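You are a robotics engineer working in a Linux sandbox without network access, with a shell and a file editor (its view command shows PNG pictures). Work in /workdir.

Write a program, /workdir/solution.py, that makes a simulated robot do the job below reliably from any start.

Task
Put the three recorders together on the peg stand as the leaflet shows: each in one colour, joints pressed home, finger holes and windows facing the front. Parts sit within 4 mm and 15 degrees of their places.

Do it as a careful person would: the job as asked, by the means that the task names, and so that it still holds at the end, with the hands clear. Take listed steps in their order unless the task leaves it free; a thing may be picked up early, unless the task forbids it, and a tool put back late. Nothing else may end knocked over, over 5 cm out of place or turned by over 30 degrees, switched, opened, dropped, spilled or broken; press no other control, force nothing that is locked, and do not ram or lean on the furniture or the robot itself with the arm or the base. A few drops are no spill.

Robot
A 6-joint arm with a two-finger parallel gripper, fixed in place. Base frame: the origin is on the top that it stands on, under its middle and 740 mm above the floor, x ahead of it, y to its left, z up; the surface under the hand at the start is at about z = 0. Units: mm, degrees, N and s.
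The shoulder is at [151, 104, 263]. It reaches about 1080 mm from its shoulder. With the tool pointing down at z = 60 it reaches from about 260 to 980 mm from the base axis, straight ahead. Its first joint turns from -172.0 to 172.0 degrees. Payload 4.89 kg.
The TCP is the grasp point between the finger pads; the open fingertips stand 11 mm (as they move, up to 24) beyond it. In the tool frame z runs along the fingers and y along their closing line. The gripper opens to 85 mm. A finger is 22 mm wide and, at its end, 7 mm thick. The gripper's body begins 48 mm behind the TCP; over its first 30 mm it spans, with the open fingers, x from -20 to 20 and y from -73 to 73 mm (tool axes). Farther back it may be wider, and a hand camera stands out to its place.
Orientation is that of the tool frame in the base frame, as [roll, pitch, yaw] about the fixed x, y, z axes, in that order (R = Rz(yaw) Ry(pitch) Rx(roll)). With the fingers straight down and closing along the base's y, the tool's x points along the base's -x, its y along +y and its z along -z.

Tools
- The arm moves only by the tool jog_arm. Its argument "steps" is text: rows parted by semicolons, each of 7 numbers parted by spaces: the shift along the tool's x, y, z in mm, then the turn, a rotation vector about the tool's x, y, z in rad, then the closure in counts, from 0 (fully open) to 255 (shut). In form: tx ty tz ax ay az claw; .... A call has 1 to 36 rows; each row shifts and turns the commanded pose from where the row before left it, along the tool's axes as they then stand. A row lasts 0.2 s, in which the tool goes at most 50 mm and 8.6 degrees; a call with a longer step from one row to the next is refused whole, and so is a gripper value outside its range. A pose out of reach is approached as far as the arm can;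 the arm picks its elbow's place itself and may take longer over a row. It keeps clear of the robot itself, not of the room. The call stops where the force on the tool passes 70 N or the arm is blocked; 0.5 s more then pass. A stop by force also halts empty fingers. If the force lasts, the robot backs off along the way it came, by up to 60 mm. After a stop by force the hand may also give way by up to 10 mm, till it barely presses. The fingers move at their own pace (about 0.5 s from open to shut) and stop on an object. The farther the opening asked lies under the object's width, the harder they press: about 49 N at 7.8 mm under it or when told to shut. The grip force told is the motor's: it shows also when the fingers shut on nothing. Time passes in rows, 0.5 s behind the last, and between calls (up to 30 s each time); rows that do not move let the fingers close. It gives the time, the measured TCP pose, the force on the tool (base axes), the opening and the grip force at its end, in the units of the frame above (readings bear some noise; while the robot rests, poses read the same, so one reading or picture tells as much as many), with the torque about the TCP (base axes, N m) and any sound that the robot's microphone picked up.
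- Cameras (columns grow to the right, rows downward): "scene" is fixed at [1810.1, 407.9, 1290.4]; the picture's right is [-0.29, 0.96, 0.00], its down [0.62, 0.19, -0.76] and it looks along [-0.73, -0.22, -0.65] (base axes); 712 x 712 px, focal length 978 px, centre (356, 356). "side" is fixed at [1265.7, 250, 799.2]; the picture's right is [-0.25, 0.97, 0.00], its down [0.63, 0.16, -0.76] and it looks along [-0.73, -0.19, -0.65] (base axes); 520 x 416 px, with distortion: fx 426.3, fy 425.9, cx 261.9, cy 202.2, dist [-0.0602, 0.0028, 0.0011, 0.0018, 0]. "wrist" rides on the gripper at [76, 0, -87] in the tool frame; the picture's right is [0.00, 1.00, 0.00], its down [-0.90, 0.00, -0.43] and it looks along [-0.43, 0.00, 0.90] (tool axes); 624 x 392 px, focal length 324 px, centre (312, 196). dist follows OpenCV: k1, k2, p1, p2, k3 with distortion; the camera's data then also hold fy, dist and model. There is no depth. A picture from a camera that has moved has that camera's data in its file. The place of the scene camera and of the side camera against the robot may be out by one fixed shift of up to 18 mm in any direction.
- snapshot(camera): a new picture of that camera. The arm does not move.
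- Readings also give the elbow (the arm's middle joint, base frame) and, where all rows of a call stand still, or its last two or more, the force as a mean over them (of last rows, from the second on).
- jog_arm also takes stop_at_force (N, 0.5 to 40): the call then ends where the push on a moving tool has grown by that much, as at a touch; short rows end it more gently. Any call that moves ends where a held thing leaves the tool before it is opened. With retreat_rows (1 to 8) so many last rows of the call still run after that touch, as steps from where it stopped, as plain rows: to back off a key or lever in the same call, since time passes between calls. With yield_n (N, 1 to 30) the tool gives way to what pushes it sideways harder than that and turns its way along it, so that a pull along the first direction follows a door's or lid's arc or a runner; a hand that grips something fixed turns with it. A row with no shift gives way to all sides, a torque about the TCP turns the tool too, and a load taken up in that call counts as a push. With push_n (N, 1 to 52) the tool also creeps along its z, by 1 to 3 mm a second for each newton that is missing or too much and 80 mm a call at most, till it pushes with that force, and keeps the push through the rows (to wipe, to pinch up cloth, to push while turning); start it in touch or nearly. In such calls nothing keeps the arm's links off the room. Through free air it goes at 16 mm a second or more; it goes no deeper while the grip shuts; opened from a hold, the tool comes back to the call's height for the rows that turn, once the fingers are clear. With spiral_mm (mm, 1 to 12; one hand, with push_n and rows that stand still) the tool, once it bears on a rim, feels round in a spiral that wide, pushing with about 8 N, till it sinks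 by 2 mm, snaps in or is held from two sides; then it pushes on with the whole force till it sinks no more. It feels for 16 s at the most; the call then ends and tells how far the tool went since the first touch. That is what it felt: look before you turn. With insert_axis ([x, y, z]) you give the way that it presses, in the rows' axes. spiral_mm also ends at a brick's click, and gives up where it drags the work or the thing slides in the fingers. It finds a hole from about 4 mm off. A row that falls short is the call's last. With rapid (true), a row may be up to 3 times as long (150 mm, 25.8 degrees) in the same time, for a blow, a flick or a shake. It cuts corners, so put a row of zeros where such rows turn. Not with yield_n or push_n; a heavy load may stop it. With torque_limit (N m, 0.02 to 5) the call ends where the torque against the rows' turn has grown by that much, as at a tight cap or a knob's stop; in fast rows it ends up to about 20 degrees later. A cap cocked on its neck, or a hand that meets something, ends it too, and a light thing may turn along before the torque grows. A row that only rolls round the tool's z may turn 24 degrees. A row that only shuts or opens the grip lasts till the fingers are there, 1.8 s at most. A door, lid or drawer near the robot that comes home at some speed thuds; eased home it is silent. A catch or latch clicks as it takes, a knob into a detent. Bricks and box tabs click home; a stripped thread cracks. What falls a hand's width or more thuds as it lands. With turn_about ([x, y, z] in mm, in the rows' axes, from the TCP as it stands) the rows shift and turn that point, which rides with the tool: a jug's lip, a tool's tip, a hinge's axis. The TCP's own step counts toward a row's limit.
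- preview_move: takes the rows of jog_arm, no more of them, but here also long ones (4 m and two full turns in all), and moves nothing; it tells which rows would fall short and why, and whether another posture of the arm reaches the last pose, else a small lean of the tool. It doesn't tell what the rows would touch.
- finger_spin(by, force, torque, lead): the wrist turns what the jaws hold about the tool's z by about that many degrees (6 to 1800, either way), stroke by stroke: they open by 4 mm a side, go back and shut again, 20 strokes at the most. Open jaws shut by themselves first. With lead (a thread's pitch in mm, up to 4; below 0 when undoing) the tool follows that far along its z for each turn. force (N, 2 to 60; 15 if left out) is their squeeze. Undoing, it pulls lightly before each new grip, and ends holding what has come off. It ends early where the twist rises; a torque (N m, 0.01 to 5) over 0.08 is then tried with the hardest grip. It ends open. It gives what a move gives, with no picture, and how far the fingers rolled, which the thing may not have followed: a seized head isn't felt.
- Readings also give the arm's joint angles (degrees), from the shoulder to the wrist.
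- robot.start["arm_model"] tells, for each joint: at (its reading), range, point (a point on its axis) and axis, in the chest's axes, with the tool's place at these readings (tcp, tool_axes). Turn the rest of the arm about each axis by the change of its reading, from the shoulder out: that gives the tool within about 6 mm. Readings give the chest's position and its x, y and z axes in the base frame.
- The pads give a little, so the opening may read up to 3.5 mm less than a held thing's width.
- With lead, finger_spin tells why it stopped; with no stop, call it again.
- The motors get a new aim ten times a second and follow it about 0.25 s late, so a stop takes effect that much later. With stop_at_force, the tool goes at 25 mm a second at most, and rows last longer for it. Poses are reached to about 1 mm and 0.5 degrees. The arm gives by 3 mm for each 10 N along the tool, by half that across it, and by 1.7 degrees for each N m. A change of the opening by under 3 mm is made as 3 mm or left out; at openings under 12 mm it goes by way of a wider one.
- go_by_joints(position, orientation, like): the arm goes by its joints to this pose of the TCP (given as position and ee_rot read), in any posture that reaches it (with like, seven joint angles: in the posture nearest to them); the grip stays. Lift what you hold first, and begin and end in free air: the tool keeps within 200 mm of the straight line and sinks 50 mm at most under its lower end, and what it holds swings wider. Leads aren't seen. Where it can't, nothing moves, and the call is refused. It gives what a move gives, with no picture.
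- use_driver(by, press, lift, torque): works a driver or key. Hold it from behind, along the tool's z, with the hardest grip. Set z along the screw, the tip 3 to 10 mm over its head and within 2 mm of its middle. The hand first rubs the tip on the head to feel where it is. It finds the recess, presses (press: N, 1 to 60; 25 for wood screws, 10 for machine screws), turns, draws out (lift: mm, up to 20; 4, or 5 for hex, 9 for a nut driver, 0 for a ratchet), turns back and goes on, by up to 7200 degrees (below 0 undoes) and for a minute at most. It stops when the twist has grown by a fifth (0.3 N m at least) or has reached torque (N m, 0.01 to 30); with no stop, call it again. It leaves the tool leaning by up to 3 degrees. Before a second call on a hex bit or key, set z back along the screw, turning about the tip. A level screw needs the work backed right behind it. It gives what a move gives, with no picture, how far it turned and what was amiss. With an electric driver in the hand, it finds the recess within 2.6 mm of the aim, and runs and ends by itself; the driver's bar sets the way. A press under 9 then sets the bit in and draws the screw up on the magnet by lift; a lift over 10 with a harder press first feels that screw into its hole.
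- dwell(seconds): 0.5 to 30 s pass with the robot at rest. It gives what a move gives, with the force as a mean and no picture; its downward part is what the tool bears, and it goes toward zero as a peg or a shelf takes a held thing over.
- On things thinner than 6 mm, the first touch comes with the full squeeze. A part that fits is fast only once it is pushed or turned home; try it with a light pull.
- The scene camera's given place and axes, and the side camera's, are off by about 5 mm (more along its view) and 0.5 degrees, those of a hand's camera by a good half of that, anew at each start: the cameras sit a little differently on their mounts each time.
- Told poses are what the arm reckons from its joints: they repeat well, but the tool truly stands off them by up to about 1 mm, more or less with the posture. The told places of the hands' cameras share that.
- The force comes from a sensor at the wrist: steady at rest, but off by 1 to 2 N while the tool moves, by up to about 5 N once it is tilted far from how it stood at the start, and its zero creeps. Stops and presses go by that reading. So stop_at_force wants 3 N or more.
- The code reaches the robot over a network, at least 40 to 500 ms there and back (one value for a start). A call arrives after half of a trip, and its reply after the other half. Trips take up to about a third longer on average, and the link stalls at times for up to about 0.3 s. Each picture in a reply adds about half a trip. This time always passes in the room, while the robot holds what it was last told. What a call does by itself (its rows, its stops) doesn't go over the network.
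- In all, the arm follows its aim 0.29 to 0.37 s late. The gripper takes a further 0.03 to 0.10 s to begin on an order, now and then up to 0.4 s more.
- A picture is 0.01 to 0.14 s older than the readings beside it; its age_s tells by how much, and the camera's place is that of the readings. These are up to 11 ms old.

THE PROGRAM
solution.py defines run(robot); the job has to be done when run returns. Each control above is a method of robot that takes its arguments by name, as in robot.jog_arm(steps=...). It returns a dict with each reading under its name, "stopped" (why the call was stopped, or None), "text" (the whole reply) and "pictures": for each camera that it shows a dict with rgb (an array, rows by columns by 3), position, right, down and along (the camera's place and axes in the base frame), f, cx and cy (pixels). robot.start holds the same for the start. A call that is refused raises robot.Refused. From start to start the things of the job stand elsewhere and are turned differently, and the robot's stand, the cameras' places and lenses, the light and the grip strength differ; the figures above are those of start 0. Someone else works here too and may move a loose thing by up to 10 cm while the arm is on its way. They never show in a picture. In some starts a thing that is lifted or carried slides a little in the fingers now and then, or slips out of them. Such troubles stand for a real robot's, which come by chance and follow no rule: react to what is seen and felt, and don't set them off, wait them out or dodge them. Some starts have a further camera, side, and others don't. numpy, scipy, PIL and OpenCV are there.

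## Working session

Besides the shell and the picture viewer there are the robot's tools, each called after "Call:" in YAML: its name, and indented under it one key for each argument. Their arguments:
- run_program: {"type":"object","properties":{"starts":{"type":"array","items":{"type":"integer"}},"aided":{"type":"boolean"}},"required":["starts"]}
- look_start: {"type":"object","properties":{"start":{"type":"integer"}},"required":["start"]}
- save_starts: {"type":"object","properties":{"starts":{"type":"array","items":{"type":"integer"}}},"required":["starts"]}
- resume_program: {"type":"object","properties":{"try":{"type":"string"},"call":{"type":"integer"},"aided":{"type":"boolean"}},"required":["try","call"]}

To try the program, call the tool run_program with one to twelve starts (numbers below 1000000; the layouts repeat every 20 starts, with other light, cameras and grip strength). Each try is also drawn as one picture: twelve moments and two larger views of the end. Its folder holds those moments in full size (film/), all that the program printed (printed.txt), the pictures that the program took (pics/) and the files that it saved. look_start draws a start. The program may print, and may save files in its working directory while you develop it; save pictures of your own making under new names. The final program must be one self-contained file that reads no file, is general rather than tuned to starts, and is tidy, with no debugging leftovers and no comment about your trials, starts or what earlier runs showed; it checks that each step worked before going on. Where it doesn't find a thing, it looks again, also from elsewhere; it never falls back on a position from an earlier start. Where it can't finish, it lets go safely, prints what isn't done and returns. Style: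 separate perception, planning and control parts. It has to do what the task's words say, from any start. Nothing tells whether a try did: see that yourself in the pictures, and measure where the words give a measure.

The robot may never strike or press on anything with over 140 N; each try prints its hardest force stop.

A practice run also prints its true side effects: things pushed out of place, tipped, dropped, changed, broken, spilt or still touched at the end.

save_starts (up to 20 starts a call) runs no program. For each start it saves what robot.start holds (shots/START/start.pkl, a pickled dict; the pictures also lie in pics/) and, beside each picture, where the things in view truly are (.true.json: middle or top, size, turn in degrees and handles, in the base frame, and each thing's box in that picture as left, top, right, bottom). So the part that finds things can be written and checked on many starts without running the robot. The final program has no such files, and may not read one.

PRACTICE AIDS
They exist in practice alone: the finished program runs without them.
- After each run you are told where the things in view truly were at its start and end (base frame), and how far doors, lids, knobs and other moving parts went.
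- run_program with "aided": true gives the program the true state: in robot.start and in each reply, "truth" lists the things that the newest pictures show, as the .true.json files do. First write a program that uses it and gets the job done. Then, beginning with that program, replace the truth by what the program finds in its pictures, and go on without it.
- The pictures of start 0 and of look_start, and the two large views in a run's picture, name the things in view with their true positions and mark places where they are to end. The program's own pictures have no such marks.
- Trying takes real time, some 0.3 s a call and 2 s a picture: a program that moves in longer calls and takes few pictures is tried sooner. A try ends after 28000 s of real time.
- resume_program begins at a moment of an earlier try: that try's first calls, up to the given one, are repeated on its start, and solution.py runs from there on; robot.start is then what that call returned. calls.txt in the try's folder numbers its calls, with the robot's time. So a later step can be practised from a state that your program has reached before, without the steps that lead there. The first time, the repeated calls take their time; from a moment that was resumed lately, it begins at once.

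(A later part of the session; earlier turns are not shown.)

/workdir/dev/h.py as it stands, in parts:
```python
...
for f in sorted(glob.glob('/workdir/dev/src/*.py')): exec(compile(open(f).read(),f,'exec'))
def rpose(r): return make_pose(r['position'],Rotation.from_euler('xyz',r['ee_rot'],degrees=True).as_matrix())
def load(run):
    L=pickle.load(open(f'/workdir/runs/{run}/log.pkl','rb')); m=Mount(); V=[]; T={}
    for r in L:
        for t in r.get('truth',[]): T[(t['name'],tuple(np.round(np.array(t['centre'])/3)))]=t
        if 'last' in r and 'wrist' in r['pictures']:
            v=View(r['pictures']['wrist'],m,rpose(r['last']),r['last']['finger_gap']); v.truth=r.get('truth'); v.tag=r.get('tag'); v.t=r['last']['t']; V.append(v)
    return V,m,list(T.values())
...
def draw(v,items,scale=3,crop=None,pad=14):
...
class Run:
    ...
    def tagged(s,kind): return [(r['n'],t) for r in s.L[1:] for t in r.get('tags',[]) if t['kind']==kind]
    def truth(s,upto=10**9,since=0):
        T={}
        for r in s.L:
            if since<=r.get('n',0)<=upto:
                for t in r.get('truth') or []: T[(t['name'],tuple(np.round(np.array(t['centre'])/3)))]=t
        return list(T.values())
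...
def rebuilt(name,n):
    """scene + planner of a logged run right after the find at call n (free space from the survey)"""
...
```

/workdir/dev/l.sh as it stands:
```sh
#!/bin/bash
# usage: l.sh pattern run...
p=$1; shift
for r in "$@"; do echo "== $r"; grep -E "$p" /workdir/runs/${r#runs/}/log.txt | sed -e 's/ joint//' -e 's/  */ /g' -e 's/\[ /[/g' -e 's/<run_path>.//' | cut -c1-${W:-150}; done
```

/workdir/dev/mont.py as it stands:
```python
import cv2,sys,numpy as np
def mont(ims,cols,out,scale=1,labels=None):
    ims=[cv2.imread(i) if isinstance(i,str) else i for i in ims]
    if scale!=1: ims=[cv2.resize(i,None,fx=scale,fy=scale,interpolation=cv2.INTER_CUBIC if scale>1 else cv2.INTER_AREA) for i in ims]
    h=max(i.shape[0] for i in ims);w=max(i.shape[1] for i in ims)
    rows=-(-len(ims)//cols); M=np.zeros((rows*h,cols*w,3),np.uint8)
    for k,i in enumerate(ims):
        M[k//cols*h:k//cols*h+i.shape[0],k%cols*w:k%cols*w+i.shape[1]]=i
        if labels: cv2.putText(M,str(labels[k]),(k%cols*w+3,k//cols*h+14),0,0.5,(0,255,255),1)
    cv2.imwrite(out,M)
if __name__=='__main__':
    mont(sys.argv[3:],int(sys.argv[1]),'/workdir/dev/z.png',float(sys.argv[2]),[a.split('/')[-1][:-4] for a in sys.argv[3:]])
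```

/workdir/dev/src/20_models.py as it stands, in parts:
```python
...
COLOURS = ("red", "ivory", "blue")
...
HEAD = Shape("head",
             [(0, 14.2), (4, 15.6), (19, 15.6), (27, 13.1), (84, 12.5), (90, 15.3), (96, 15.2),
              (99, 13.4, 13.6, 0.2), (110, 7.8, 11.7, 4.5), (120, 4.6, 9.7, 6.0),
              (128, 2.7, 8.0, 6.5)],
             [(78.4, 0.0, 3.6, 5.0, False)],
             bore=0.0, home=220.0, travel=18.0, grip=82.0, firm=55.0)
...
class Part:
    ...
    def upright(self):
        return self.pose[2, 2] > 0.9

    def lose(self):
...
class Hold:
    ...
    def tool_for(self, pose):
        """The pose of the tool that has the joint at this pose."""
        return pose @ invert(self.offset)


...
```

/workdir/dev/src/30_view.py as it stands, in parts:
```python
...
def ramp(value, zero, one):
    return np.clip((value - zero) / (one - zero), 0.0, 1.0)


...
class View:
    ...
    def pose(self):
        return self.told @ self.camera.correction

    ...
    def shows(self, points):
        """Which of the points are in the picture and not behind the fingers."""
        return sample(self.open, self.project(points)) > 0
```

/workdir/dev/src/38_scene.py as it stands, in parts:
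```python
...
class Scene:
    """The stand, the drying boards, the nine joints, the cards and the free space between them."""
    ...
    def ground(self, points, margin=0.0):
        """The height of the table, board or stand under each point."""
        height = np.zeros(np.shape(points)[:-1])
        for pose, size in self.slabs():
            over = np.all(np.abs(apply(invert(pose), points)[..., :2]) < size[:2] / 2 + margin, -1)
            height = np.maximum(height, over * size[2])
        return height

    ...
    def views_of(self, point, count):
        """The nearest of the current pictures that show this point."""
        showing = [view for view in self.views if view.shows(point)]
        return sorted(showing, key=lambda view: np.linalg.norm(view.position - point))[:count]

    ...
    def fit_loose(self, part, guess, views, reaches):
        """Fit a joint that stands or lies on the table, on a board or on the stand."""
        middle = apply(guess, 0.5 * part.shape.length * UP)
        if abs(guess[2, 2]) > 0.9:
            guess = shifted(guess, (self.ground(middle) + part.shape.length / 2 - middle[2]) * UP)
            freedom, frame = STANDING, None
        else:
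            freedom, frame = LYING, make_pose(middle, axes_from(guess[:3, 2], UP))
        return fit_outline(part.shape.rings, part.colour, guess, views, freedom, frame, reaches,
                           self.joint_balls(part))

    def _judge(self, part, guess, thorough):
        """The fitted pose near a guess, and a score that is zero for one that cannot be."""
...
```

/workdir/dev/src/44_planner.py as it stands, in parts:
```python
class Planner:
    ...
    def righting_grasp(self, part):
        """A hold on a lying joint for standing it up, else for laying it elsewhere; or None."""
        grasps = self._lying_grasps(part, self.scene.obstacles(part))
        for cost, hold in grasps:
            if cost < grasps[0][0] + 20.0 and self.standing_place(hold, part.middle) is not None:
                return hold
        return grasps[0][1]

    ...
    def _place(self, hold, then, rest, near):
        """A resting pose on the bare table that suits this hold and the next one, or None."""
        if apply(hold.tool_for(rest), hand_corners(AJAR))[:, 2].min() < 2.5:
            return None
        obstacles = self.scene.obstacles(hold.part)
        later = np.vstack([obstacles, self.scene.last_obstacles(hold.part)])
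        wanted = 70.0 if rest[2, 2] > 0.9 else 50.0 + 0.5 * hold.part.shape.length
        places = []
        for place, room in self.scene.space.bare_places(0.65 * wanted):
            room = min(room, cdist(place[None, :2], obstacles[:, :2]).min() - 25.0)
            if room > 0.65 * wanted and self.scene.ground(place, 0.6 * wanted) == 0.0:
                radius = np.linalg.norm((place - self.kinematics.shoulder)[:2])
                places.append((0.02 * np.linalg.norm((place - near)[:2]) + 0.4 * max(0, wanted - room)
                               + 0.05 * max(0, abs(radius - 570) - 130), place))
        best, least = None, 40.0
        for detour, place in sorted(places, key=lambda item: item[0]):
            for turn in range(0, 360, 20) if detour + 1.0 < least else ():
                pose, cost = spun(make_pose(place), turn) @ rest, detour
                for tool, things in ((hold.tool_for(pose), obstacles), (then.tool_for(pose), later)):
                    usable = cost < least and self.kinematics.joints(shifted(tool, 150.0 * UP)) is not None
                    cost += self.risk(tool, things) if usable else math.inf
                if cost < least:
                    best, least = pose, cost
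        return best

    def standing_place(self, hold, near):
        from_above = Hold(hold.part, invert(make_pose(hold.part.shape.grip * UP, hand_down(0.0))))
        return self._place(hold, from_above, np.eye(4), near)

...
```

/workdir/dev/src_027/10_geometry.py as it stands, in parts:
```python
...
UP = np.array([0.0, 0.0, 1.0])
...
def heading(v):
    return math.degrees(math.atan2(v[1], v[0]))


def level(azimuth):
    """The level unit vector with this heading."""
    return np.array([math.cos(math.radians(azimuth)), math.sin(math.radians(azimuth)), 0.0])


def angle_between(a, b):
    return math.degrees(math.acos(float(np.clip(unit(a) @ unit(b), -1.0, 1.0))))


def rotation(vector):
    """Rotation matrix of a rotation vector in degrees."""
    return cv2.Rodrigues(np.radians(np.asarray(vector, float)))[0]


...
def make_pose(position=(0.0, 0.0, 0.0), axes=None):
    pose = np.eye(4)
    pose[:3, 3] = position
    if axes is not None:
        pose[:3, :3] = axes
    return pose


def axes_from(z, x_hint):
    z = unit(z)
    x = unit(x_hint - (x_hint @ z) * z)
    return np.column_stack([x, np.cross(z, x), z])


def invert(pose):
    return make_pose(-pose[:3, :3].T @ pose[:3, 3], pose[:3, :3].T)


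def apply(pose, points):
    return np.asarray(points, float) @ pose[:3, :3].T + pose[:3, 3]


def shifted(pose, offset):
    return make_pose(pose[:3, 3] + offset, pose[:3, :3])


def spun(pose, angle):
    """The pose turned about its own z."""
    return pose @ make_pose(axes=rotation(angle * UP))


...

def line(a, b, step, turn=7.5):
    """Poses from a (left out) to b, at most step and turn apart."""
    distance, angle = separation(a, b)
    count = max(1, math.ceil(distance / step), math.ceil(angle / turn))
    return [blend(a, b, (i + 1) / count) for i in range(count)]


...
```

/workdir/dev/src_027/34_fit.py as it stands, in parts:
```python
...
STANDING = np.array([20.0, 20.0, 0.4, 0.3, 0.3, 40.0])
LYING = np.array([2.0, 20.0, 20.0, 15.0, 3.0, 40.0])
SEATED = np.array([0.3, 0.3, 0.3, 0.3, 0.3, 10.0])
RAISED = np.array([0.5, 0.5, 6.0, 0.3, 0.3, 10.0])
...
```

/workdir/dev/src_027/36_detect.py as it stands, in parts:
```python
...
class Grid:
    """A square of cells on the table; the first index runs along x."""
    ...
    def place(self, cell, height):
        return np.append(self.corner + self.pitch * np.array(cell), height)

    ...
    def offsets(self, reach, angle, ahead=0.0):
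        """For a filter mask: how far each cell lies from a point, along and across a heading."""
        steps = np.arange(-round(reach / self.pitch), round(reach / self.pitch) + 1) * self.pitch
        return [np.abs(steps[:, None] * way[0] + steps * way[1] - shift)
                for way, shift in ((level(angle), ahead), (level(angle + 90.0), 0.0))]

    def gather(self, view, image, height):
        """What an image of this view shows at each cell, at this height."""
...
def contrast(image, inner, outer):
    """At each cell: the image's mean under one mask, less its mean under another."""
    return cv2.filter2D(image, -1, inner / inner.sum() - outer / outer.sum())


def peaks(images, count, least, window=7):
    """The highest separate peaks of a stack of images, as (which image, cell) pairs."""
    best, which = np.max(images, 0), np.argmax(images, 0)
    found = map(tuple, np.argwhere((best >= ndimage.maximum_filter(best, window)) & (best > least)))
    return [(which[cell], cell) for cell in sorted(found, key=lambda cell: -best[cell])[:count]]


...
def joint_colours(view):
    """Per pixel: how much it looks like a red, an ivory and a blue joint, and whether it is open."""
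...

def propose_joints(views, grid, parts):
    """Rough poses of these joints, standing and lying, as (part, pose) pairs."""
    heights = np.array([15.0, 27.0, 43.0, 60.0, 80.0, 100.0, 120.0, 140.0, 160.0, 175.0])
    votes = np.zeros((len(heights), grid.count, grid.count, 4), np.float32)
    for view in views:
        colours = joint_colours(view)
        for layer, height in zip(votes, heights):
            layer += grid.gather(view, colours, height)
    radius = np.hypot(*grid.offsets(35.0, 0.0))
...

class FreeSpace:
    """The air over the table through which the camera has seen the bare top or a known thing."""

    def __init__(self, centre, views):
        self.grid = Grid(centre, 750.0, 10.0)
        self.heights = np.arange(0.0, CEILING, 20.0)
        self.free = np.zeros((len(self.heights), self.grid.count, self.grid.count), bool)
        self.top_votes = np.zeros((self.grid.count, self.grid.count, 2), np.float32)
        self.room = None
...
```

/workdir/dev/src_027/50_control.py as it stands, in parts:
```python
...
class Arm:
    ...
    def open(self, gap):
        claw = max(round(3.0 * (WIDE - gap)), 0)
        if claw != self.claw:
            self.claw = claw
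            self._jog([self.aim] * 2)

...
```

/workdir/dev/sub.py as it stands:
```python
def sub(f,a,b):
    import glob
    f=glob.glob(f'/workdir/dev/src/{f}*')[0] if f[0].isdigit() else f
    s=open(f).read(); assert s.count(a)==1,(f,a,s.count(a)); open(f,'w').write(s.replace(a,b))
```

Call:
run_program:
  starts: [516,801,804,810,812,805,408,413]
  aided: true

```text
start 516: the program ran to its end; ended at 1319 s after 599 calls; force stops 0; side effects: none; picture: runs/030_start516/film.png
truly, at the start (base frame, mm): recorder peg stand middle [358.0, -353.0, 49.0], turned 80.0 degrees; recorder foot joint middle [563.0, -225.0, 43.0], turned 22.0 degrees; recorder foot joint middle [352.0, -690.0, 43.0], turned 69.0 degrees; recorder foot joint middle [405.0, -622.0, 43.0], turned 28.0 degrees; recorder middle joint middle [407.0, -780.0, 96.0], turned 93.0 degrees; recorder head joint middle [471.0, -655.0, 76.0], turned 113.0 degrees; recorder middle joint middle [643.0, -89.0, 96.0], turned 132.0 degrees; recorder head joint middle [637.0, -228.0, 76.0], turned 112.0 degrees; recorder middle joint middle [439.0, -718.0, 96.0], turned 8.0 degrees; recorder head joint middle [566.0, -155.0, 76.0], turned 47.0 degrees; patch chart middle [-86.0, -440.0, 170.0], turned -90.0 degrees; leaflet middle [151.0, -460.0, 133.0], turned 87.0 degrees; patch bay middle [-245.0, -440.0, 50.0], turned -90.0 degrees; red patch plug middle [-175.0, -718.0, 7.0], turned 83.0 degrees; red patch plug middle [-215.0, -718.0, 7.0], turned 155.0 degrees
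truly, at the end (base frame, mm): recorder peg stand middle [358.0, -353.0, 49.0], turned 80.0 degrees; recorder foot joint middle [334.0, -445.0, 54.0], turned 80.0 degrees; recorder foot joint middle [350.0, -352.0, 54.0], turned 81.0 degrees; recorder foot joint middle [366.0, -258.0, 54.0], turned 82.0 degrees; recorder middle joint middle [334.0, -445.0, 154.0], turned 81.0 degrees; recorder head joint middle [334.0, -445.0, 284.0], turned 80.0 degrees; recorder middle joint middle [350.0, -352.0, 154.0], turned 82.0 degrees; recorder head joint middle [350.0, -352.0, 284.0], turned 80.0 degrees; recorder middle joint middle [366.0, -258.0, 154.0], turned 81.0 degrees; recorder head joint middle [366.0, -258.0, 284.0], turned 79.0 degrees
red foot joint: INJECTED drop
red middle joint: INJECTED drop
red middle joint: it is no longer where it was
ivory head joint: INJECTED drop

start 801: the program ran to its end; ended at 1025 s after 444 calls; force stops 0; side effects: none; picture: runs/030_start801/film.png
truly, at the start (base frame, mm): recorder peg stand middle [412.0, -408.0, 49.0], turned 47.0 degrees; recorder foot joint middle [477.0, -186.0, 43.0], turned 41.0 degrees; recorder foot joint middle [344.0, -737.0, 43.0], turned 148.0 degrees; recorder foot joint middle [347.0, -667.0, 43.0], turned 53.0 degrees; recorder middle joint middle [416.0, -809.0, 96.0], turned 118.0 degrees; recorder head joint middle [421.0, -669.0, 76.0], turned 138.0 degrees; recorder middle joint middle [510.0, -31.0, 96.0], turned 151.0 degrees; recorder head joint middle [549.0, -147.0, 26.0], turned -109.0 degrees; recorder middle joint middle [418.0, -739.0, 96.0], turned 33.0 degrees; recorder head joint middle [458.0, -119.0, 76.0], turned 66.0 degrees; patch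 chart middle [-136.0, -490.0, 170.0], turned -90.0 degrees; leaflet middle [145.0, -375.0, 133.0], turned 89.0 degrees; patch bay middle [-295.0, -490.0, 50.0], turned -90.0 degrees
truly, at the end (base frame, mm): recorder peg stand middle [412.0, -408.0, 49.0], turned 47.0 degrees; recorder foot joint middle [341.0, -472.0, 54.0], turned 48.0 degrees; recorder foot joint middle [406.0, -402.0, 54.0], turned 46.0 degrees; recorder foot joint middle [471.0, -333.0, 54.0], turned 47.0 degrees; recorder middle joint middle [341.0, -472.0, 154.0], turned 50.0 degrees; recorder head joint middle [341.0, -472.0, 284.0], turned 51.0 degrees; recorder middle joint middle [406.0, -402.0, 154.0], turned 48.0 degrees; recorder head joint middle [471.0, -455.0, 15.0], turned 146.0 degrees; recorder middle joint middle [471.0, -333.0, 154.0], turned 51.0 degrees; recorder head joint middle [471.0, -333.0, 284.0], turned 50.0 degrees
ivory head joint: it lies where the hand cannot take it
ivory head joint: it lies where the hand cannot take it
Not done: the ivory head joint is not on the stand.

start 804: the program ran to its end; ended at 1243 s after 538 calls; force stops 0; side effects: none; picture: runs/030_start804/film.png
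truly, at the start (base frame, mm): recorder peg stand middle [537.0, -413.0, 49.0], turned 8.0 degrees; recorder foot joint middle [393.0, -283.0, 43.0], turned 32.0 degrees; recorder foot joint middle [392.0, -696.0, 43.0], turned 149.0 degrees; recorder foot joint middle [393.0, -626.0, 43.0], turned 54.0 degrees; recorder middle joint middle [464.0, -768.0, 96.0], turned 119.0 degrees; recorder head joint middle [467.0, -628.0, 76.0], turned 139.0 degrees; recorder middle joint middle [449.0, -135.0, 96.0], turned 142.0 degrees; recorder head joint middle [465.0, -257.0, 26.0], turned 15.0 degrees; recorder middle joint middle [466.0, -698.0, 96.0], turned 34.0 degrees; recorder head joint middle [385.0, -213.0, 76.0], turned 57.0 degrees; patch chart middle [-36.0, -490.0, 170.0], turned -90.0 degrees; leaflet middle [200.0, -498.0, 133.0], turned 90.0 degrees; patch bay middle [-195.0, -490.0, 50.0], turned -90.0 degrees
truly, at the end (base frame, mm): recorder peg stand middle [537.0, -413.0, 49.0], turned 8.0 degrees; recorder foot joint middle [441.0, -418.0, 54.0], turned 6.0 degrees; recorder foot joint middle [535.0, -405.0, 54.0], turned 7.0 degrees; recorder foot joint middle [630.0, -393.0, 54.0], turned 12.0 degrees; recorder middle joint middle [441.0, -418.0, 154.0], turned 10.0 degrees; recorder head joint middle [441.0, -418.0, 284.0], turned 10.0 degrees; recorder middle joint middle [536.0, -405.0, 154.0], turned 9.0 degrees; recorder head joint middle [536.0, -405.0, 284.0], turned 9.0 degrees; recorder middle joint middle [630.0, -393.0, 154.0], turned 9.0 degrees; recorder head joint middle [630.0, -393.0, 284.0], turned 9.0 degrees

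start 810: the program ran to its end; ended at 1484 s after 607 calls; force stops 0; side effects: none; picture: runs/030_start810/film.png
truly, at the start (base frame, mm): recorder peg stand middle [423.0, -397.0, 49.0], turned 113.0 degrees; recorder foot joint middle [431.0, -161.0, 43.0], turned 28.0 degrees; recorder foot joint middle [431.0, -742.0, 43.0], turned 151.0 degrees; recorder foot joint middle [431.0, -672.0, 43.0], turned 56.0 degrees; recorder middle joint middle [506.0, -811.0, 96.0], turned 121.0 degrees; recorder head joint middle [505.0, -671.0, 76.0], turned 141.0 degrees; recorder middle joint middle [497.0, -17.0, 96.0], turned 138.0 degrees; recorder head joint middle [589.0, -156.0, 16.0], turned 178.0 degrees; recorder middle joint middle [505.0, -741.0, 96.0], turned 36.0 degrees; recorder head joint middle [296.0, -118.0, 16.0], turned -168.0 degrees; drying board middle [464.0, -89.0, 21.0], turned 93.0 degrees; pin cap middle [480.0, 40.0, 7.0], turned 90.0 degrees; pin cap middle [515.0, 40.0, 7.0], turned 90.0 degrees; pin cap middle [445.0, 40.0, 7.0], turned 90.0 degrees; pin cap middle [550.0, 40.0, 7.0], turned 90.0 degrees; pin cap middle [410.0, 40.0, 7.0], turned 90.0 degrees
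truly, at the end (base frame, mm): recorder peg stand middle [423.0, -397.0, 49.0], turned 113.0 degrees; recorder foot joint middle [454.0, -488.0, 54.0], turned 112.0 degrees; recorder foot joint middle [416.0, -400.0, 54.0], turned 113.0 degrees; recorder foot joint middle [379.0, -313.0, 54.0], turned 114.0 degrees; recorder middle joint middle [454.0, -488.0, 154.0], turned 116.0 degrees; recorder head joint middle [454.0, -488.0, 284.0], turned 113.0 degrees; recorder middle joint middle [416.0, -400.0, 154.0], turned 113.0 degrees; recorder head joint middle [416.0, -400.0, 284.0], turned 114.0 degrees; recorder middle joint middle [379.0, -313.0, 154.0], turned 113.0 degrees; recorder head joint middle [379.0, -313.0, 284.0], turned 113.0 degrees
ivory head joint: it does not stay upright

start 812: the program ran to its end; ended at 1183 s after 493 calls; force stops 0; side effects: none; picture: runs/030_start812/film.png
truly, at the start (base frame, mm): recorder peg stand middle [629.0, 94.0, 49.0], turned 3.0 degrees; recorder foot joint middle [727.0, 279.0, 43.0], turned -19.0 degrees; recorder foot joint middle [371.0, -135.0, 43.0], turned 127.0 degrees; recorder foot joint middle [399.0, -70.0, 43.0], turned 32.0 degrees; recorder middle joint middle [411.0, -228.0, 96.0], turned 97.0 degrees; recorder head joint middle [551.0, -155.0, 16.0], turned 139.0 degrees; recorder middle joint middle [878.0, 328.0, 96.0], turned 91.0 degrees; recorder head joint middle [780.0, 227.0, 76.0], turned 71.0 degrees; recorder middle joint middle [439.0, -164.0, 96.0], turned 12.0 degrees; recorder head joint middle [776.0, 329.0, 76.0], turned 6.0 degrees; leaflet middle [512.0, 365.0, 133.0], turned 40.0 degrees; patch chart middle [194.0, 386.0, 170.0],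 turned -135.0 degrees; drying board middle [803.0, 303.0, 21.0], turned 46.0 degrees
truly, at the end (base frame, mm): recorder peg stand middle [629.0, 94.0, 49.0], turned 3.0 degrees; recorder foot joint middle [534.0, 98.0, 54.0], turned 2.0 degrees; recorder foot joint middle [629.0, 102.0, 54.0], turned 1.0 degrees; recorder foot joint middle [724.0, 107.0, 54.0], turned 0.0 degrees; recorder middle joint middle [534.0, 98.0, 154.0], turned 2.0 degrees; recorder head joint middle [677.0, 168.0, 15.0], turned 91.0 degrees; recorder middle joint middle [629.0, 102.0, 154.0], turned 2.0 degrees; recorder head joint middle [629.0, 102.0, 284.0], turned 3.0 degrees; recorder middle joint middle [724.0, 107.0, 154.0], turned 5.0 degrees; recorder head joint middle [724.0, 107.0, 284.0], turned 4.0 degrees
red head joint: it lies where the hand cannot take it
red head joint: it lies where the hand cannot take it
Not done: the red head joint is not on the stand.

start 805: the program ran to its end; ended at 1159 s after 530 calls; force stops 0; side effects: none; picture: runs/030_start805/film.png
truly, at the start (base frame, mm): recorder peg stand middle [513.0, 175.0, 49.0], turned 45.0 degrees; recorder foot joint middle [773.0, 124.0, 43.0], turned 3.0 degrees; recorder foot joint middle [443.0, -164.0, 43.0], turned -47.0 degrees; recorder foot joint middle [509.0, -117.0, 43.0], turned -13.0 degrees; recorder middle joint middle [408.0, -238.0, 96.0], turned 52.0 degrees; recorder head joint middle [537.0, -185.0, 76.0], turned 72.0 degrees; recorder middle joint middle [893.0, 227.0, 96.0], turned 113.0 degrees; recorder head joint middle [842.0, 117.0, 28.0], turned 105.0 degrees; recorder middle joint middle [473.0, -212.0, 96.0], turned -33.0 degrees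; recorder head joint middle [799.0, 189.0, 76.0], turned 28.0 degrees; drying board middle [458.0, -178.0, 21.0], turned 22.0 degrees
truly, at the end (base frame, mm): recorder peg stand middle [513.0, 175.0, 49.0], turned 45.0 degrees; recorder foot joint middle [441.0, 113.0, 54.0], turned 41.0 degrees; recorder foot joint middle [507.0, 181.0, 54.0], turned 46.0 degrees; recorder foot joint middle [574.0, 248.0, 54.0], turned 46.0 degrees; recorder middle joint middle [441.0, 113.0, 154.0], turned 45.0 degrees; recorder head joint middle [441.0, 113.0, 284.0], turned 45.0 degrees; recorder middle joint middle [507.0, 181.0, 154.0], turned 45.0 degrees; recorder head joint middle [507.0, 181.0, 284.0], turned 45.0 degrees; recorder middle joint middle [574.0, 248.0, 154.0], turned 45.0 degrees; recorder head joint middle [574.0, 248.0, 284.0], turned 44.0 degrees
red middle joint: it is no longer where it was

start 408: the program ran to its end; ended at 1480 s after 702 calls; force stops 0; side effects: none; picture: runs/030_start408/film.png
truly, at the start (base frame, mm): recorder peg stand middle [445.0, 68.0, 49.0], turned 128.0 degrees; recorder foot joint middle [513.0, 323.0, 43.0], turned -23.0 degrees; recorder foot joint middle [370.0, -161.0, 43.0], turned 79.0 degrees; recorder foot joint middle [436.0, -138.0, 43.0], turned -16.0 degrees; recorder middle joint middle [327.0, -253.0, 96.0], turned 49.0 degrees; recorder head joint middle [463.0, -184.0, 26.0], turned -112.0 degrees; recorder middle joint middle [666.0, 362.0, 96.0], turned 87.0 degrees; recorder head joint middle [562.0, 268.0, 76.0], turned 67.0 degrees; recorder middle joint middle [394.0, -231.0, 96.0], turned -36.0 degrees; recorder head joint middle [565.0, 370.0, 76.0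], turned 2.0 degrees; drying board middle [590.0, 342.0, 21.0], turned 42.0 degrees; leaflet middle [311.0, 348.0, 133.0], turned 42.0 degrees; pin cap middle [721.0, 396.0, 7.0], turned 45.0 degrees; pin cap middle [697.0, 421.0, 7.0], turned 45.0 degrees; pin cap middle [746.0, 371.0, 7.0], turned 45.0 degrees; pin cap middle [672.0, 445.0, 7.0], turned 45.0 degrees
truly, at the end (base frame, mm): recorder peg stand middle [445.0, 68.0, 49.0], turned 128.0 degrees; recorder foot joint middle [498.0, -12.0, 54.0], turned 127.0 degrees; recorder foot joint middle [439.0, 63.0, 54.0], turned 129.0 degrees; recorder foot joint middle [380.0, 138.0, 54.0], turned 132.0 degrees; recorder middle joint middle [498.0, -12.0, 154.0], turned 131.0 degrees; recorder head joint middle [498.0, -12.0, 284.0], turned 131.0 degrees; recorder middle joint middle [439.0, 63.0, 154.0], turned 130.0 degrees; recorder head joint middle [439.0, 63.0, 284.0], turned 131.0 degrees; recorder middle joint middle [380.0, 138.0, 154.0], turned 132.0 degrees; recorder head joint middle [380.0, 138.0, 284.0], turned 131.0 degrees; leaflet middle [311.0, 348.0, 133.0], turned 42.0 degrees
red foot joint: INJECTED drop
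red middle joint: INJECTED drop
red middle joint: the arm was stopped (stopped in row 5: the held thing left the tool; the commanded pose is now the measured one)
ivory head joint: INJECTED drop
red head joint: the arm was stopped (stopped in row 4: the held thing left the tool; the commanded pose is now the measured one)

start 413: the program ran to its end; ended at 2531 s after 981 calls; force stops 0; side effects: none; picture: runs/030_start413/film.png
truly, at the start (base frame, mm): recorder peg stand middle [673.0, 72.0, 49.0], turned 146.0 degrees; recorder foot joint middle [768.0, 195.0, 43.0], turned -25.0 degrees; recorder foot joint middle [371.0, -44.0, 43.0], turned 93.0 degrees; recorder foot joint middle [429.0, -5.0, 43.0], turned -2.0 degrees; recorder middle joint middle [353.0, -144.0, 96.0], turned 63.0 degrees; recorder head joint middle [470.0, -67.0, 76.0], turned 83.0 degrees; recorder middle joint middle [923.0, 228.0, 96.0], turned 85.0 degrees; recorder head joint middle [816.0, 138.0, 76.0], turned 65.0 degrees; recorder middle joint middle [411.0, -106.0, 96.0], turned -22.0 degrees; recorder head joint middle [822.0, 240.0, 76.0], turned 0.0 degrees; leaflet middle [358.0, 211.0, 133.0], turned 44.0 degrees; patch chart middle [194.0, 386.0, 170.0], turned -135.0 degrees
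truly, at the end (base frame, mm): recorder peg stand middle [673.0, 72.0, 49.0], turned 146.0 degrees; recorder foot joint middle [748.0, 12.0, 54.0], turned 146.0 degrees; recorder foot joint middle [669.0, 65.0, 54.0], turned 138.0 degrees; recorder foot joint middle [591.0, 118.0, 54.0], turned 147.0 degrees; recorder middle joint middle [748.0, 12.0, 154.0], turned 147.0 degrees; recorder head joint middle [748.0, 12.0, 284.0], turned 146.0 degrees; recorder middle joint middle [669.0, 65.0, 154.0], turned 138.0 degrees; recorder head joint middle [669.0, 65.0, 284.0], turned 153.0 degrees; recorder middle joint middle [591.0, 118.0, 154.0], turned 147.0 degrees; recorder head joint middle [799.0, 238.0, 76.0], turned 3.0 degrees
red foot joint: INJECTED drop
red middle joint: INJECTED drop
red middle joint: the arm was stopped (stopped in row 10: the held thing left the tool; the commanded pose is now the measured one)
ivory middle joint: the arm was stopped (stopped in row 17: the held thing left the tool; the commanded pose is now the measured one)
blue head joint: it is nowhere to be seen
blue head joint: it is nowhere to be seen
Not done: the blue head joint is not on the stand.
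```

```bash
cd /workdir/dev; for r in 801 804 810 812 805; do cat ../runs/030_start$r/inj.txt; W=170 ./l.sh 'SHOVE|RECOVER|STAND|righting|harder' 030_start$r; done 2>&1; W=170 ./l.sh 'RECOVER|STAND|EVENT|blue head|^ +missing' 030_start413 | uniq -c | head -40; grep -E "boards" ../runs/030_start413/log.txt | sed -n '1,8p;$p' | cut -c1-200
```

```text
ivory head joint [69.9 -0.9 14.8]
== 030_start801
[6 t12] STAND [413.2 -410.9 0. ] yaw-43 tilt0.0
[193 t454] harder ivory head False 2.3s
[296 t669] harder ivory head False 2.1s
[378 t845] righting ivory head None 1.1s
[378 t845] SHOVE ivory head [69.8 -1.3 14.7] ('[404. -539.5 27.5] yaw77 tilt132.0', array([68.4, 73. , 0. ])) 0.7s
[399 t905] righting ivory head None 1.3s
[399 t905] SHOVE ivory head [70.6 81.9 14.9] ('[584.9 -342.8 31.7] yaw139 tilt144.0', array([-66.1, -75. , 0. ])) 1.3s
[418 t962] righting ivory head None 1.4s
[418 t962] SHOVE ivory head [76. 5.9 14.8] None 0.2s
[418 t962] RECOVER Traceback (most recent call last):
[419 t966] harder ivory head False 1.9s
[429 t987] righting ivory head None 1.1s
[429 t987] SHOVE ivory head [76. 5.7 15.1] None 0.3s
[429 t987] RECOVER Traceback (most recent call last):
ivory head joint [-72.5   0.9  15.1]
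== 030_start804
[6 t11] STAND [536.3 -417.5 0. ] yaw-82 tilt0.0
[220 t488] harder ivory head False 2.6s
[323 t726] harder ivory head False 2.4s
[418 t941] righting ivory head None 1.7s
[418 t941] SHOVE ivory head [-72.5 0.5 15.8] ('[443.2 -347.9 35.9] yaw98 tilt168.0', array([99.1, 13.3, 0. ])) 0.5s
[439 t1000] righting ivory head None 1.2s
[439 t1000] SHOVE ivory head [-74.4 80.5 14.9] ('[521.6 -331.6 33.4] yaw98 tilt156.0', array([98.9, 14.5, 0. ])) 0.6s
[460 t1062] righting ivory head tcp[-19. -0.3 60. ] az1 lean-90 3.5s
ivory head joint [69.9 -0.9 15.2]
== 030_start810
[4 t8] STAND [424.1 -396.7 0. ] yaw23 tilt0.0
[196 t473] harder ivory head False 2.2s
[196 t473] harder blue head False 3.4s
[293 t708] harder ivory head False 2.3s
[293 t708] harder blue head False 2.9s
[339 t815] righting ivory head None 1.3s
[339 t815] SHOVE ivory head [70.1 -0.6 16.2] ('[472. -285.2 29.3] yaw23 tilt132.0', array([39.5, -91.9, 0. ])) 0.4s
[359 t877] righting ivory head None 1.3s
[359 t877] SHOVE ivory head [70.4 -85.9 16.5] ('[506.2 -363.4 29.3] yaw23 tilt132.0', array([39.4, -91.9, 0. ])) 0.7s
[381 t942] righting ivory head tcp[-11.4 -3.7 49.1] az18 lean-60 2.7s
[416 t1025] righting ivory head tcp[-11.5 -3.5 68. ] az197 lean45 1.1s
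[438 t1077] RECOVER Setback: it does not stay upright
[488 t1210] righting blue head tcp[-18.9 -2.1 50.9] az186 lean75 2.2s
[522 t1285] righting blue head tcp[-12. -0.1 68. ] az181 lean45 1.0s
red head joint [-70.4 -39.2  15.5]
== 030_start812
[8 t18] STAND [626.6 88. 0. ] yaw-87 tilt0.0
[219 t544] harder red head False 2.8s
[315 t766] harder red head False 2.3s
[405 t966] righting red head None 1.3s
[405 t966] SHOVE red head [-70.3 -39.4 15.7] ('[497.3 166.4 37.3] yaw-27 tilt168.0', array([99.9, 4.9, 0. ])) 0.9s
[427 t1032] righting red head None 1.3s
[427 t1032] SHOVE red head [-71.3 52.1 15.3] None 0.8s
[427 t1032] RECOVER Traceback (most recent call last):
[429 t1038] harder red head False 2.6s
[440 t1062] righting red head None 1.2s
[440 t1062] SHOVE red head [-71.2 51.8 15.4] None 0.8s
[440 t1062] RECOVER Traceback (most recent call last):
ivory head joint [69.9  0.  15.8]
== 030_start805
[6 t10] STAND [511.2 171. 0. ] yaw-45 tilt0.0
[209 t446] harder ivory head False 2.5s
[212 t462] RECOVER Setback: it is no longer where it was
[320 t682] harder ivory head False 2.3s
[410 t877] righting ivory head None 1.3s
[410 t877] SHOVE ivory head [69.7 0.2 15.4] ('[510. 59.8 34.4] yaw135 tilt156.0', array([70.8, 70.6, 0. ])) 0.3s
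[429 t930] righting ivory head None 1.2s
[429 t930] SHOVE ivory head [70.3 92. 15.4] ('[576.5 123.4 34.8] yaw136 tilt156.0', array([69.5, 71.9, 0. ])) 0.3s
[450 t988] righting ivory head tcp[-11.6 -3.1 76.4] az195 lean70 3.6s
      1 == 030_start413
      1 [8 t17] STAND [674.3 70.1 0. ] yaw56 tilt0.0
      1  blue head [823.1 239.4 12.1] yaw-92 tilt0.0 front=True ERR[1.1 -0.6 0.1] y-2 T0 
      1  missing 0
      1 [101 t269] EVENT None thud [766.1, 103.2, 250.6] 49.9
      1 [102 t271] RECOVER Setback: INJECTED drop
      1  missing 0
      1 [261 t627] EVENT None thud [402.6, -150.2, 380.2] 50.4
      1 [262 t629] RECOVER Setback: INJECTED drop
      1  missing 0
      1 [315 t740] EVENT stopped in row 10: the held thing left the tool; the commanded pose is now the measured one thud [535.8, -206.2, 241.8] 0.0
      1 [315 t740] RECOVER Setback: the arm was stopped (stopped in row 10: the held thing left the tool; the commanded pose is now the measured one)
      1  missing 0
      1 [375 t872] EVENT stopped in row 17: the held thing left the tool; the commanded pose is now the measured one thud [877.7, 169.7, 360.8] 0.0
      1 [375 t872] RECOVER Setback: the arm was stopped (stopped in row 17: the held thing left the tool; the commanded pose is now the measured one)
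     15  missing 1
      1 [756 t1872] RECOVER Traceback (most recent call last):
     14  missing 1
      1 [917 t2370] RECOVER Traceback (most recent call last):
      1 [981 t2531] END ['blue head'] [1.5 0. 0.4 -0.2 -0. 0.1]
[59 t147] boards ['[846.4 209.8   0.2] yaw40 tilt0.3', '[391.8 -74.9  -0.3] yaw33 tilt0.3'] 0.4s
[81 t217] boards ['[391.4 -75.6  -0.5] yaw33 tilt0.0', '[846.4 209.8   0.2] yaw40 tilt0.3'] 0.2s
[81 t217] boards ['[846.6 210.3  -0.3] yaw40 tilt0.1', '[391.4 -75.6  -0.5] yaw33 tilt0.0'] 0.2s
[115 t299] boards ['[846.2 209.9  -0.2] yaw40 tilt0.2', '[391.4 -75.6  -0.5] yaw33 tilt0.0'] 0.1s
[275 t655] boards ['[390.7 -75.6  -0.4] yaw33 tilt0.3', '[846.2 209.9  -0.2] yaw40 tilt0.2'] 0.1s
[328 t767] boards ['[391.4 -75.7  -0.4] yaw33 tilt0.4', '[846.2 209.9  -0.2] yaw40 tilt0.2'] 0.1s
[388 t901] boards ['[846.4 210.5  -0.2] yaw40 tilt0.3', '[391.4 -75.7  -0.4] yaw33 tilt0.4'] 0.1s
[609 t1416] boards ['[846.2 209.5  -0.1] yaw40 tilt0.1', '[391.4 -75.7  -0.4] yaw33 tilt0.4'] 0.1s
[917 t2370] boards ['[391.4 -75.6  -0.6] yaw33 tilt0.3', '[846.4 209.7   0.2] yaw40 tilt0.2'] 0.1s
```

```bash
cd /workdir/dev; export OMP_NUM_THREADS=1 OPENBLAS_NUM_THREADS=1; cat > a.py <<'E'
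from h import *
R=Run('030_start413'); last=None
for e in R.L:
    for t in e.get('truth') or []:
        if 'head' in t['name'] and np.linalg.norm(np.subtract(t['centre'],[810,240,76]))<50 and (t['centre'],t['tilt'])!=last: last=(t['centre'],t['tilt']); print(e.get('n'),last,t['yaw'],e.get('position'))
for n in (388,609):
    S,P,M,R=rebuilt('030_start413',n); part=S.parts[8]; print(n,[(str(p),p.pose is not None and p.middle) for p in S.parts if not p.mounted])
    t=[t for k,t in R.tagged('find') if k==n][0]; c=t['centre'][0]; print(c)
    for p,g in propose_joints(S.views_of(c,10),Grid(c,300.,5.),[part]):
        q,s=S._judge(part,g,False); print(apply(g,64*UP),g[2,2]>.9,round(s,2),round(S._judge(part,q,True)[1],2),end=' | ')
    g=make_pose([799,238,12],rotation(-87*UP)); print('\ntrue',S._judge(part,g,False)[1],S._judge(part,g,True)[1])
mont([draw(v,[(HEAD.rings,g)],crop=250,pad=40) if v.shows(g[:3,3]) else v.rgb[:250,:250] for v in S.views],5,'o.png')
E
python a.py
```

```text
None ([822.0, 240.0, 76.0], 0) 0.0 [542.8, 429.8, 353.4]
375 ([800.0, 238.0, 76.0], 27) 3.0 [877.7, 169.7, 360.8]
401 ([799.0, 238.0, 76.0], 27) 3.0 [884.2, 240.1, 39.4]
388 [('ivory middle joint', array([864.75, 256.87,  24.04])), ('blue middle joint', array([ 411.77, -106.06,   95.75])), ('red head joint', array([470.21, -67.23,  75.77])), ('ivory head joint', array([816.59, 137.34,  76.21])), ('blue head joint', False)]
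[877.7 169.7   0. ]
[817.7 239.7  64. ] True 0.26 0.25 | [597.7 124.7  64. ] True 0.0 0.0 | [752.7 199.7  64. ] True 0.05 0.04 | [737.7 279.7  64. ] True 0.03 0.04 | [592.7 124.7  27. ] False 0.0 0.0 | [592.7 124.7  27. ] False 0.0 0.0 | [787.7 264.7  27. ] False 0.31 0.31 | [787.7 264.7  27. ] False 0.22 0.23 | [787.7 214.7  27. ] False 0.13 0.14 | [787.7 214.7  27. ] False 0.24 0.23 | 
true 0.061276870890523215 0.0900346566674338
609 [('blue head joint', False)]
[823.1  239.38   0.  ]
[593.1  119.38  64.  ] True 0.0 0.0 | [818.1  239.38  64.  ] True 0.21 0.21 | [1093.1   504.38   64.  ] True 0.0 0.0 | [743.1  259.38  64.  ] True 0.04 0.04 | [693.1  179.38  64.  ] True 0.03 0.06 | [1053.1   524.38   27.  ] False 0.0 0.0 | [1053.1   524.38   27.  ] False 0.0 0.0 | [1083.1   539.38   27.  ] False 0.0 0.0 | [1083.1   539.38   27.  ] False 0.0 0.0 | [578.1   99.38  27.  ] False 0.0 0.0 | [578.1   99.38  27.  ] False 0.0 0.0 | 
true 0.0991831106793224 0.10150333522107134
```

View /workdir/dev/o.png

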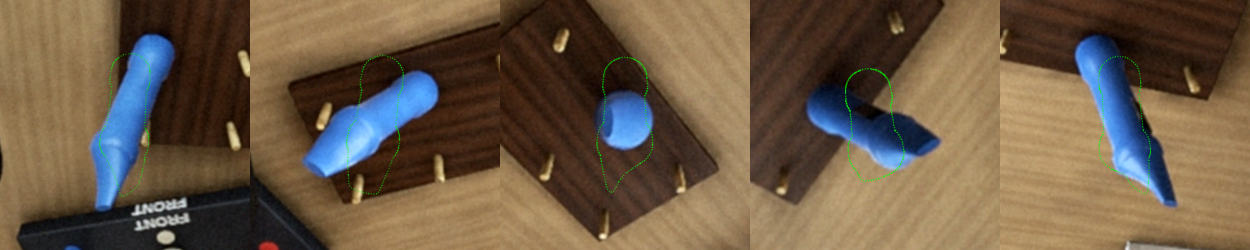

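```bash
cd /workdir/dev; export OMP_NUM_THREADS=1 OPENBLAS_NUM_THREADS=1; cat > e.py <<'E'
from sub import sub
s=open('src/36_detect.py').read()
a=s.index('def propose_joints'); b=s.index('class FreeSpace')
s=s[:a]+'''LAYERS = np.array([15.0, 27.0, 43.0, 60.0, 80.0, 100.0, 120.0, 140.0, 160.0, 175.0])


def column_fit(share, grid, length, bore):
    """At each cell: how well a joint that rises from there along this bore suits a colour's share."""
    drift = np.rint(LAYERS[:, None] * bore[:2] / bore[2] / grid.pitch).astype(int)
    share = np.array([np.roll(layer, -cells, (0, 1)) for layer, cells in zip(share, drift)])
    column, over = share[LAYERS < length * bore[2] + 8.0].mean(0), LAYERS > length * bore[2] + 30.0
    if over.any():
        column -= 0.6 * share[over].mean(0)
    radius = np.hypot(*grid.offsets(35.0, 0.0))
    return contrast(column, radius < 12.0, np.abs(radius - 30.0) < 5.0)


def standing_guesses(share, grid, length):
    for _, cell in peaks([column_fit(share, grid, length, UP)], 5, 0.08):
        yield make_pose(grid.place(cell, 0.0))


def leaning_guesses(share, grid, length):
    bores = [rotation(tilt * level(azimuth)) @ UP
             for tilt in (13.0, 27.0, 41.0, 55.0) for azimuth in range(0, 360, 15)]
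    for which, cell in peaks([column_fit(share, grid, length, bore) for bore in bores], 4, 0.12):
        bore = bores[which]
        middle = grid.place(cell, 0.0) + (0.5 * length + 12.0 / bore[2]) * bore
        for way in (bore, -bore):
            yield make_pose(middle - 0.5 * length * way, axes_from(way, UP))


def lying_guesses(share, grid, length):
    ways, fits = list(itertools.product((0, 1), range(0, 180, 10))), []
    for layer, angle in ways:
        along, across = grid.offsets(length / 2 + 25.0, angle)
        beyond = np.maximum(along - length / 2, across - 12.0)
        fits.append(contrast(share[layer] - 0.5 * share[4], ramp(beyond, 2.5, -2.5),
                             (beyond > 6.0) & (beyond < 20.0)))
    for which, cell in peaks(fits, 3, 0.12):
        layer, angle = ways[which]
        for way in (level(angle), -level(angle)):
            yield make_pose(grid.place(cell, LAYERS[layer]) - 0.5 * length * way, axes_from(way, UP))


def propose_joints(views, grid, parts):
    """Rough poses of these joints, as (part, pose) pairs. One that has been moved may also lean."""
    votes = np.zeros((len(LAYERS), grid.count, grid.count, 4), np.float32)
    for view in views:
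        colours = joint_colours(view)
        for layer, height in zip(votes, LAYERS):
            layer += grid.gather(view, colours, height)
    for part in parts:
        own = votes[..., COLOURS.index(part.colour)]
        share = own / (votes[..., 3] - 0.45 * (votes[..., :3].sum(-1) - own) + 0.7)
        for guesses in [standing_guesses, lying_guesses] + [leaning_guesses] * (part.last_seen is not None):
            yield from ((part, guess) for guess in guesses(share, grid, part.shape.length))


'''+s[b:]
open('src/36_detect.py','w').write(s)
sub('34','''SEATED = ''','''TIPPED = np.array([20.0, 20.0, 20.0, 15.0, 15.0, 40.0])
SEATED = ''')
sub('20','return self.pose[2, 2] > 0.9\n','return is_upright(self.pose)\n')
sub('10','''def line(a, b''','''def is_upright(pose):
    return angle_between(pose[:3, 2], UP) < 6.0


def line(a, b''')
sub('44','70.0 if rest[2, 2] > 0.9 else','70.0 if is_upright(rest) else')
sub('38','''        """Fit a joint that stands or lies on the table, on a board or on the stand."""''','''        """Fit a joint that stands, leans or lies on the table, on a board or on the stand."""''')
sub('38','''        if abs(guess[2, 2]) > 0.9:
            guess = shifted(guess, (self.ground(middle) + part.shape.length / 2 - middle[2]) * UP)
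            freedom, frame = STANDING, None
''','''        if is_upright(guess):
            guess = spun(make_pose([*middle[:2], self.ground(middle)]), heading(guess[:3, 0]))
            freedom, frame = STANDING, None
        elif abs(guess[2, 2]) > 0.3:
            freedom, frame = TIPPED, None
''')
E
python e.py; cat > a.py <<'E'
from h import *
import h
_m=Scene.missing
def m(s):
    o=_m(s)
    for p in o: p.last_seen=np.zeros(3)
    return o
Scene.missing=m
for name,ns in (('030_start413',(388,609)),('026_start217',(218,)),('026_start406',(94,)),('026_start517',(98,))):
  for n in ns:
    n=[k for k,t in Run(name).tagged('find') if k>=n][0]
    t0=time.time(); S,P,M,R=rebuilt(name,n); T=R.truth(n,n-10)
    for p in S.parts:
        if not p.mounted and (p in M or p.pose is None or not p.upright):
            if p.pose is None: print(name,n,p,None); continue
            t=min([t for t in T if p.shape.name+' j' in t['name']],key=lambda t:np.linalg.norm(p.middle-t['centre']))
            g=P.righting_grasp(p)
            print(name,n,p,p.middle-t['centre'],round(angle_between(p.pose[:3,2],UP)),t['tilt'],round(S._judge(p,p.pose,True)[1],2),g and (invert(g.offset)[:3,3],round(angle_between(g.tool_for(p.pose)[:3,2],-UP)),P.standing_place(g,p.middle) is not None))
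E
python a.py
```

```text
030_start413 388 ivory middle joint [ 0.75 -1.13  1.03] 90 90 0.94 (array([ 11.78, -10.07,  57.64]), 20, True)
030_start413 388 blue head joint [ 0.59 -0.12  0.77] 27 27 0.92 (array([-0.57, 11.99, 68.  ]), 18, True)
030_start413 609 blue head joint [ 1.49 -0.62  0.41] 27 27 0.89 (array([-3.5 , 11.48, 84.  ]), 22, True)
026_start217 239 red middle joint [ 1.1   0.33 -0.2 ] 43 43 0.84 (array([11.98, -0.61, 32.  ]), 6, True)
026_start406 108 red foot joint [0.37 0.09 0.66] 57 57 0.88 (array([11.98, -0.65, 48.  ]), 12, True)
026_start517 112 ivory foot joint [ 0.08  0.32 -0.21] 102 102 0.98 (array([11.16, -4.41, 44.4 ]), 47, True)
```

```bash
cd /workdir/dev; cat > a.py <<'E'
import glob,pickle,re,sys,numpy as np
for d in sorted(glob.glob('/workdir/runs/0[123]*/log.txt')):
    tx=open(d).read(); ev=re.findall(r'^\[(\d+) t\d+\] EVENT (.*(?:left the).*?) \[(.*?)\]',tx,re.M)
    if not ev: continue
    L=pickle.load(open(d[:-3]+'pkl','rb'))
    for n,what,pos in ev:
        n=int(n); pos=np.array(pos.split(','),float)
        st=[t for e in L[:n] for t in e.get('truth') or [] if 'peg stand' in t['name']][-1]; y=np.radians(st['yaw']); u=np.array([np.cos(y),np.sin(y)])
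        print(d.split('/')[-2],n,'from nearest peg %.0f'%min(np.linalg.norm(pos[:2]-st['centre'][:2]-k*95*u) for k in (-1,0,1)),end=' | ')
E
python a.py
```

```text
014_start26 339 from nearest peg 67 | 022_start39 232 from nearest peg 231 | 024_start23 294 from nearest peg 209 | 026_start318 405 from nearest peg 191 | 027_start403 496 from nearest peg 149 | 027_start408 764 from nearest peg 430 | 027_start411 360 from nearest peg 269 | 027_start413 485 from nearest peg 115 | 030_start408 269 from nearest peg 255 | 030_start408 605 from nearest peg 448 | 030_start413 315 from nearest peg 310 | 030_start413 375 from nearest peg 196 | 
```

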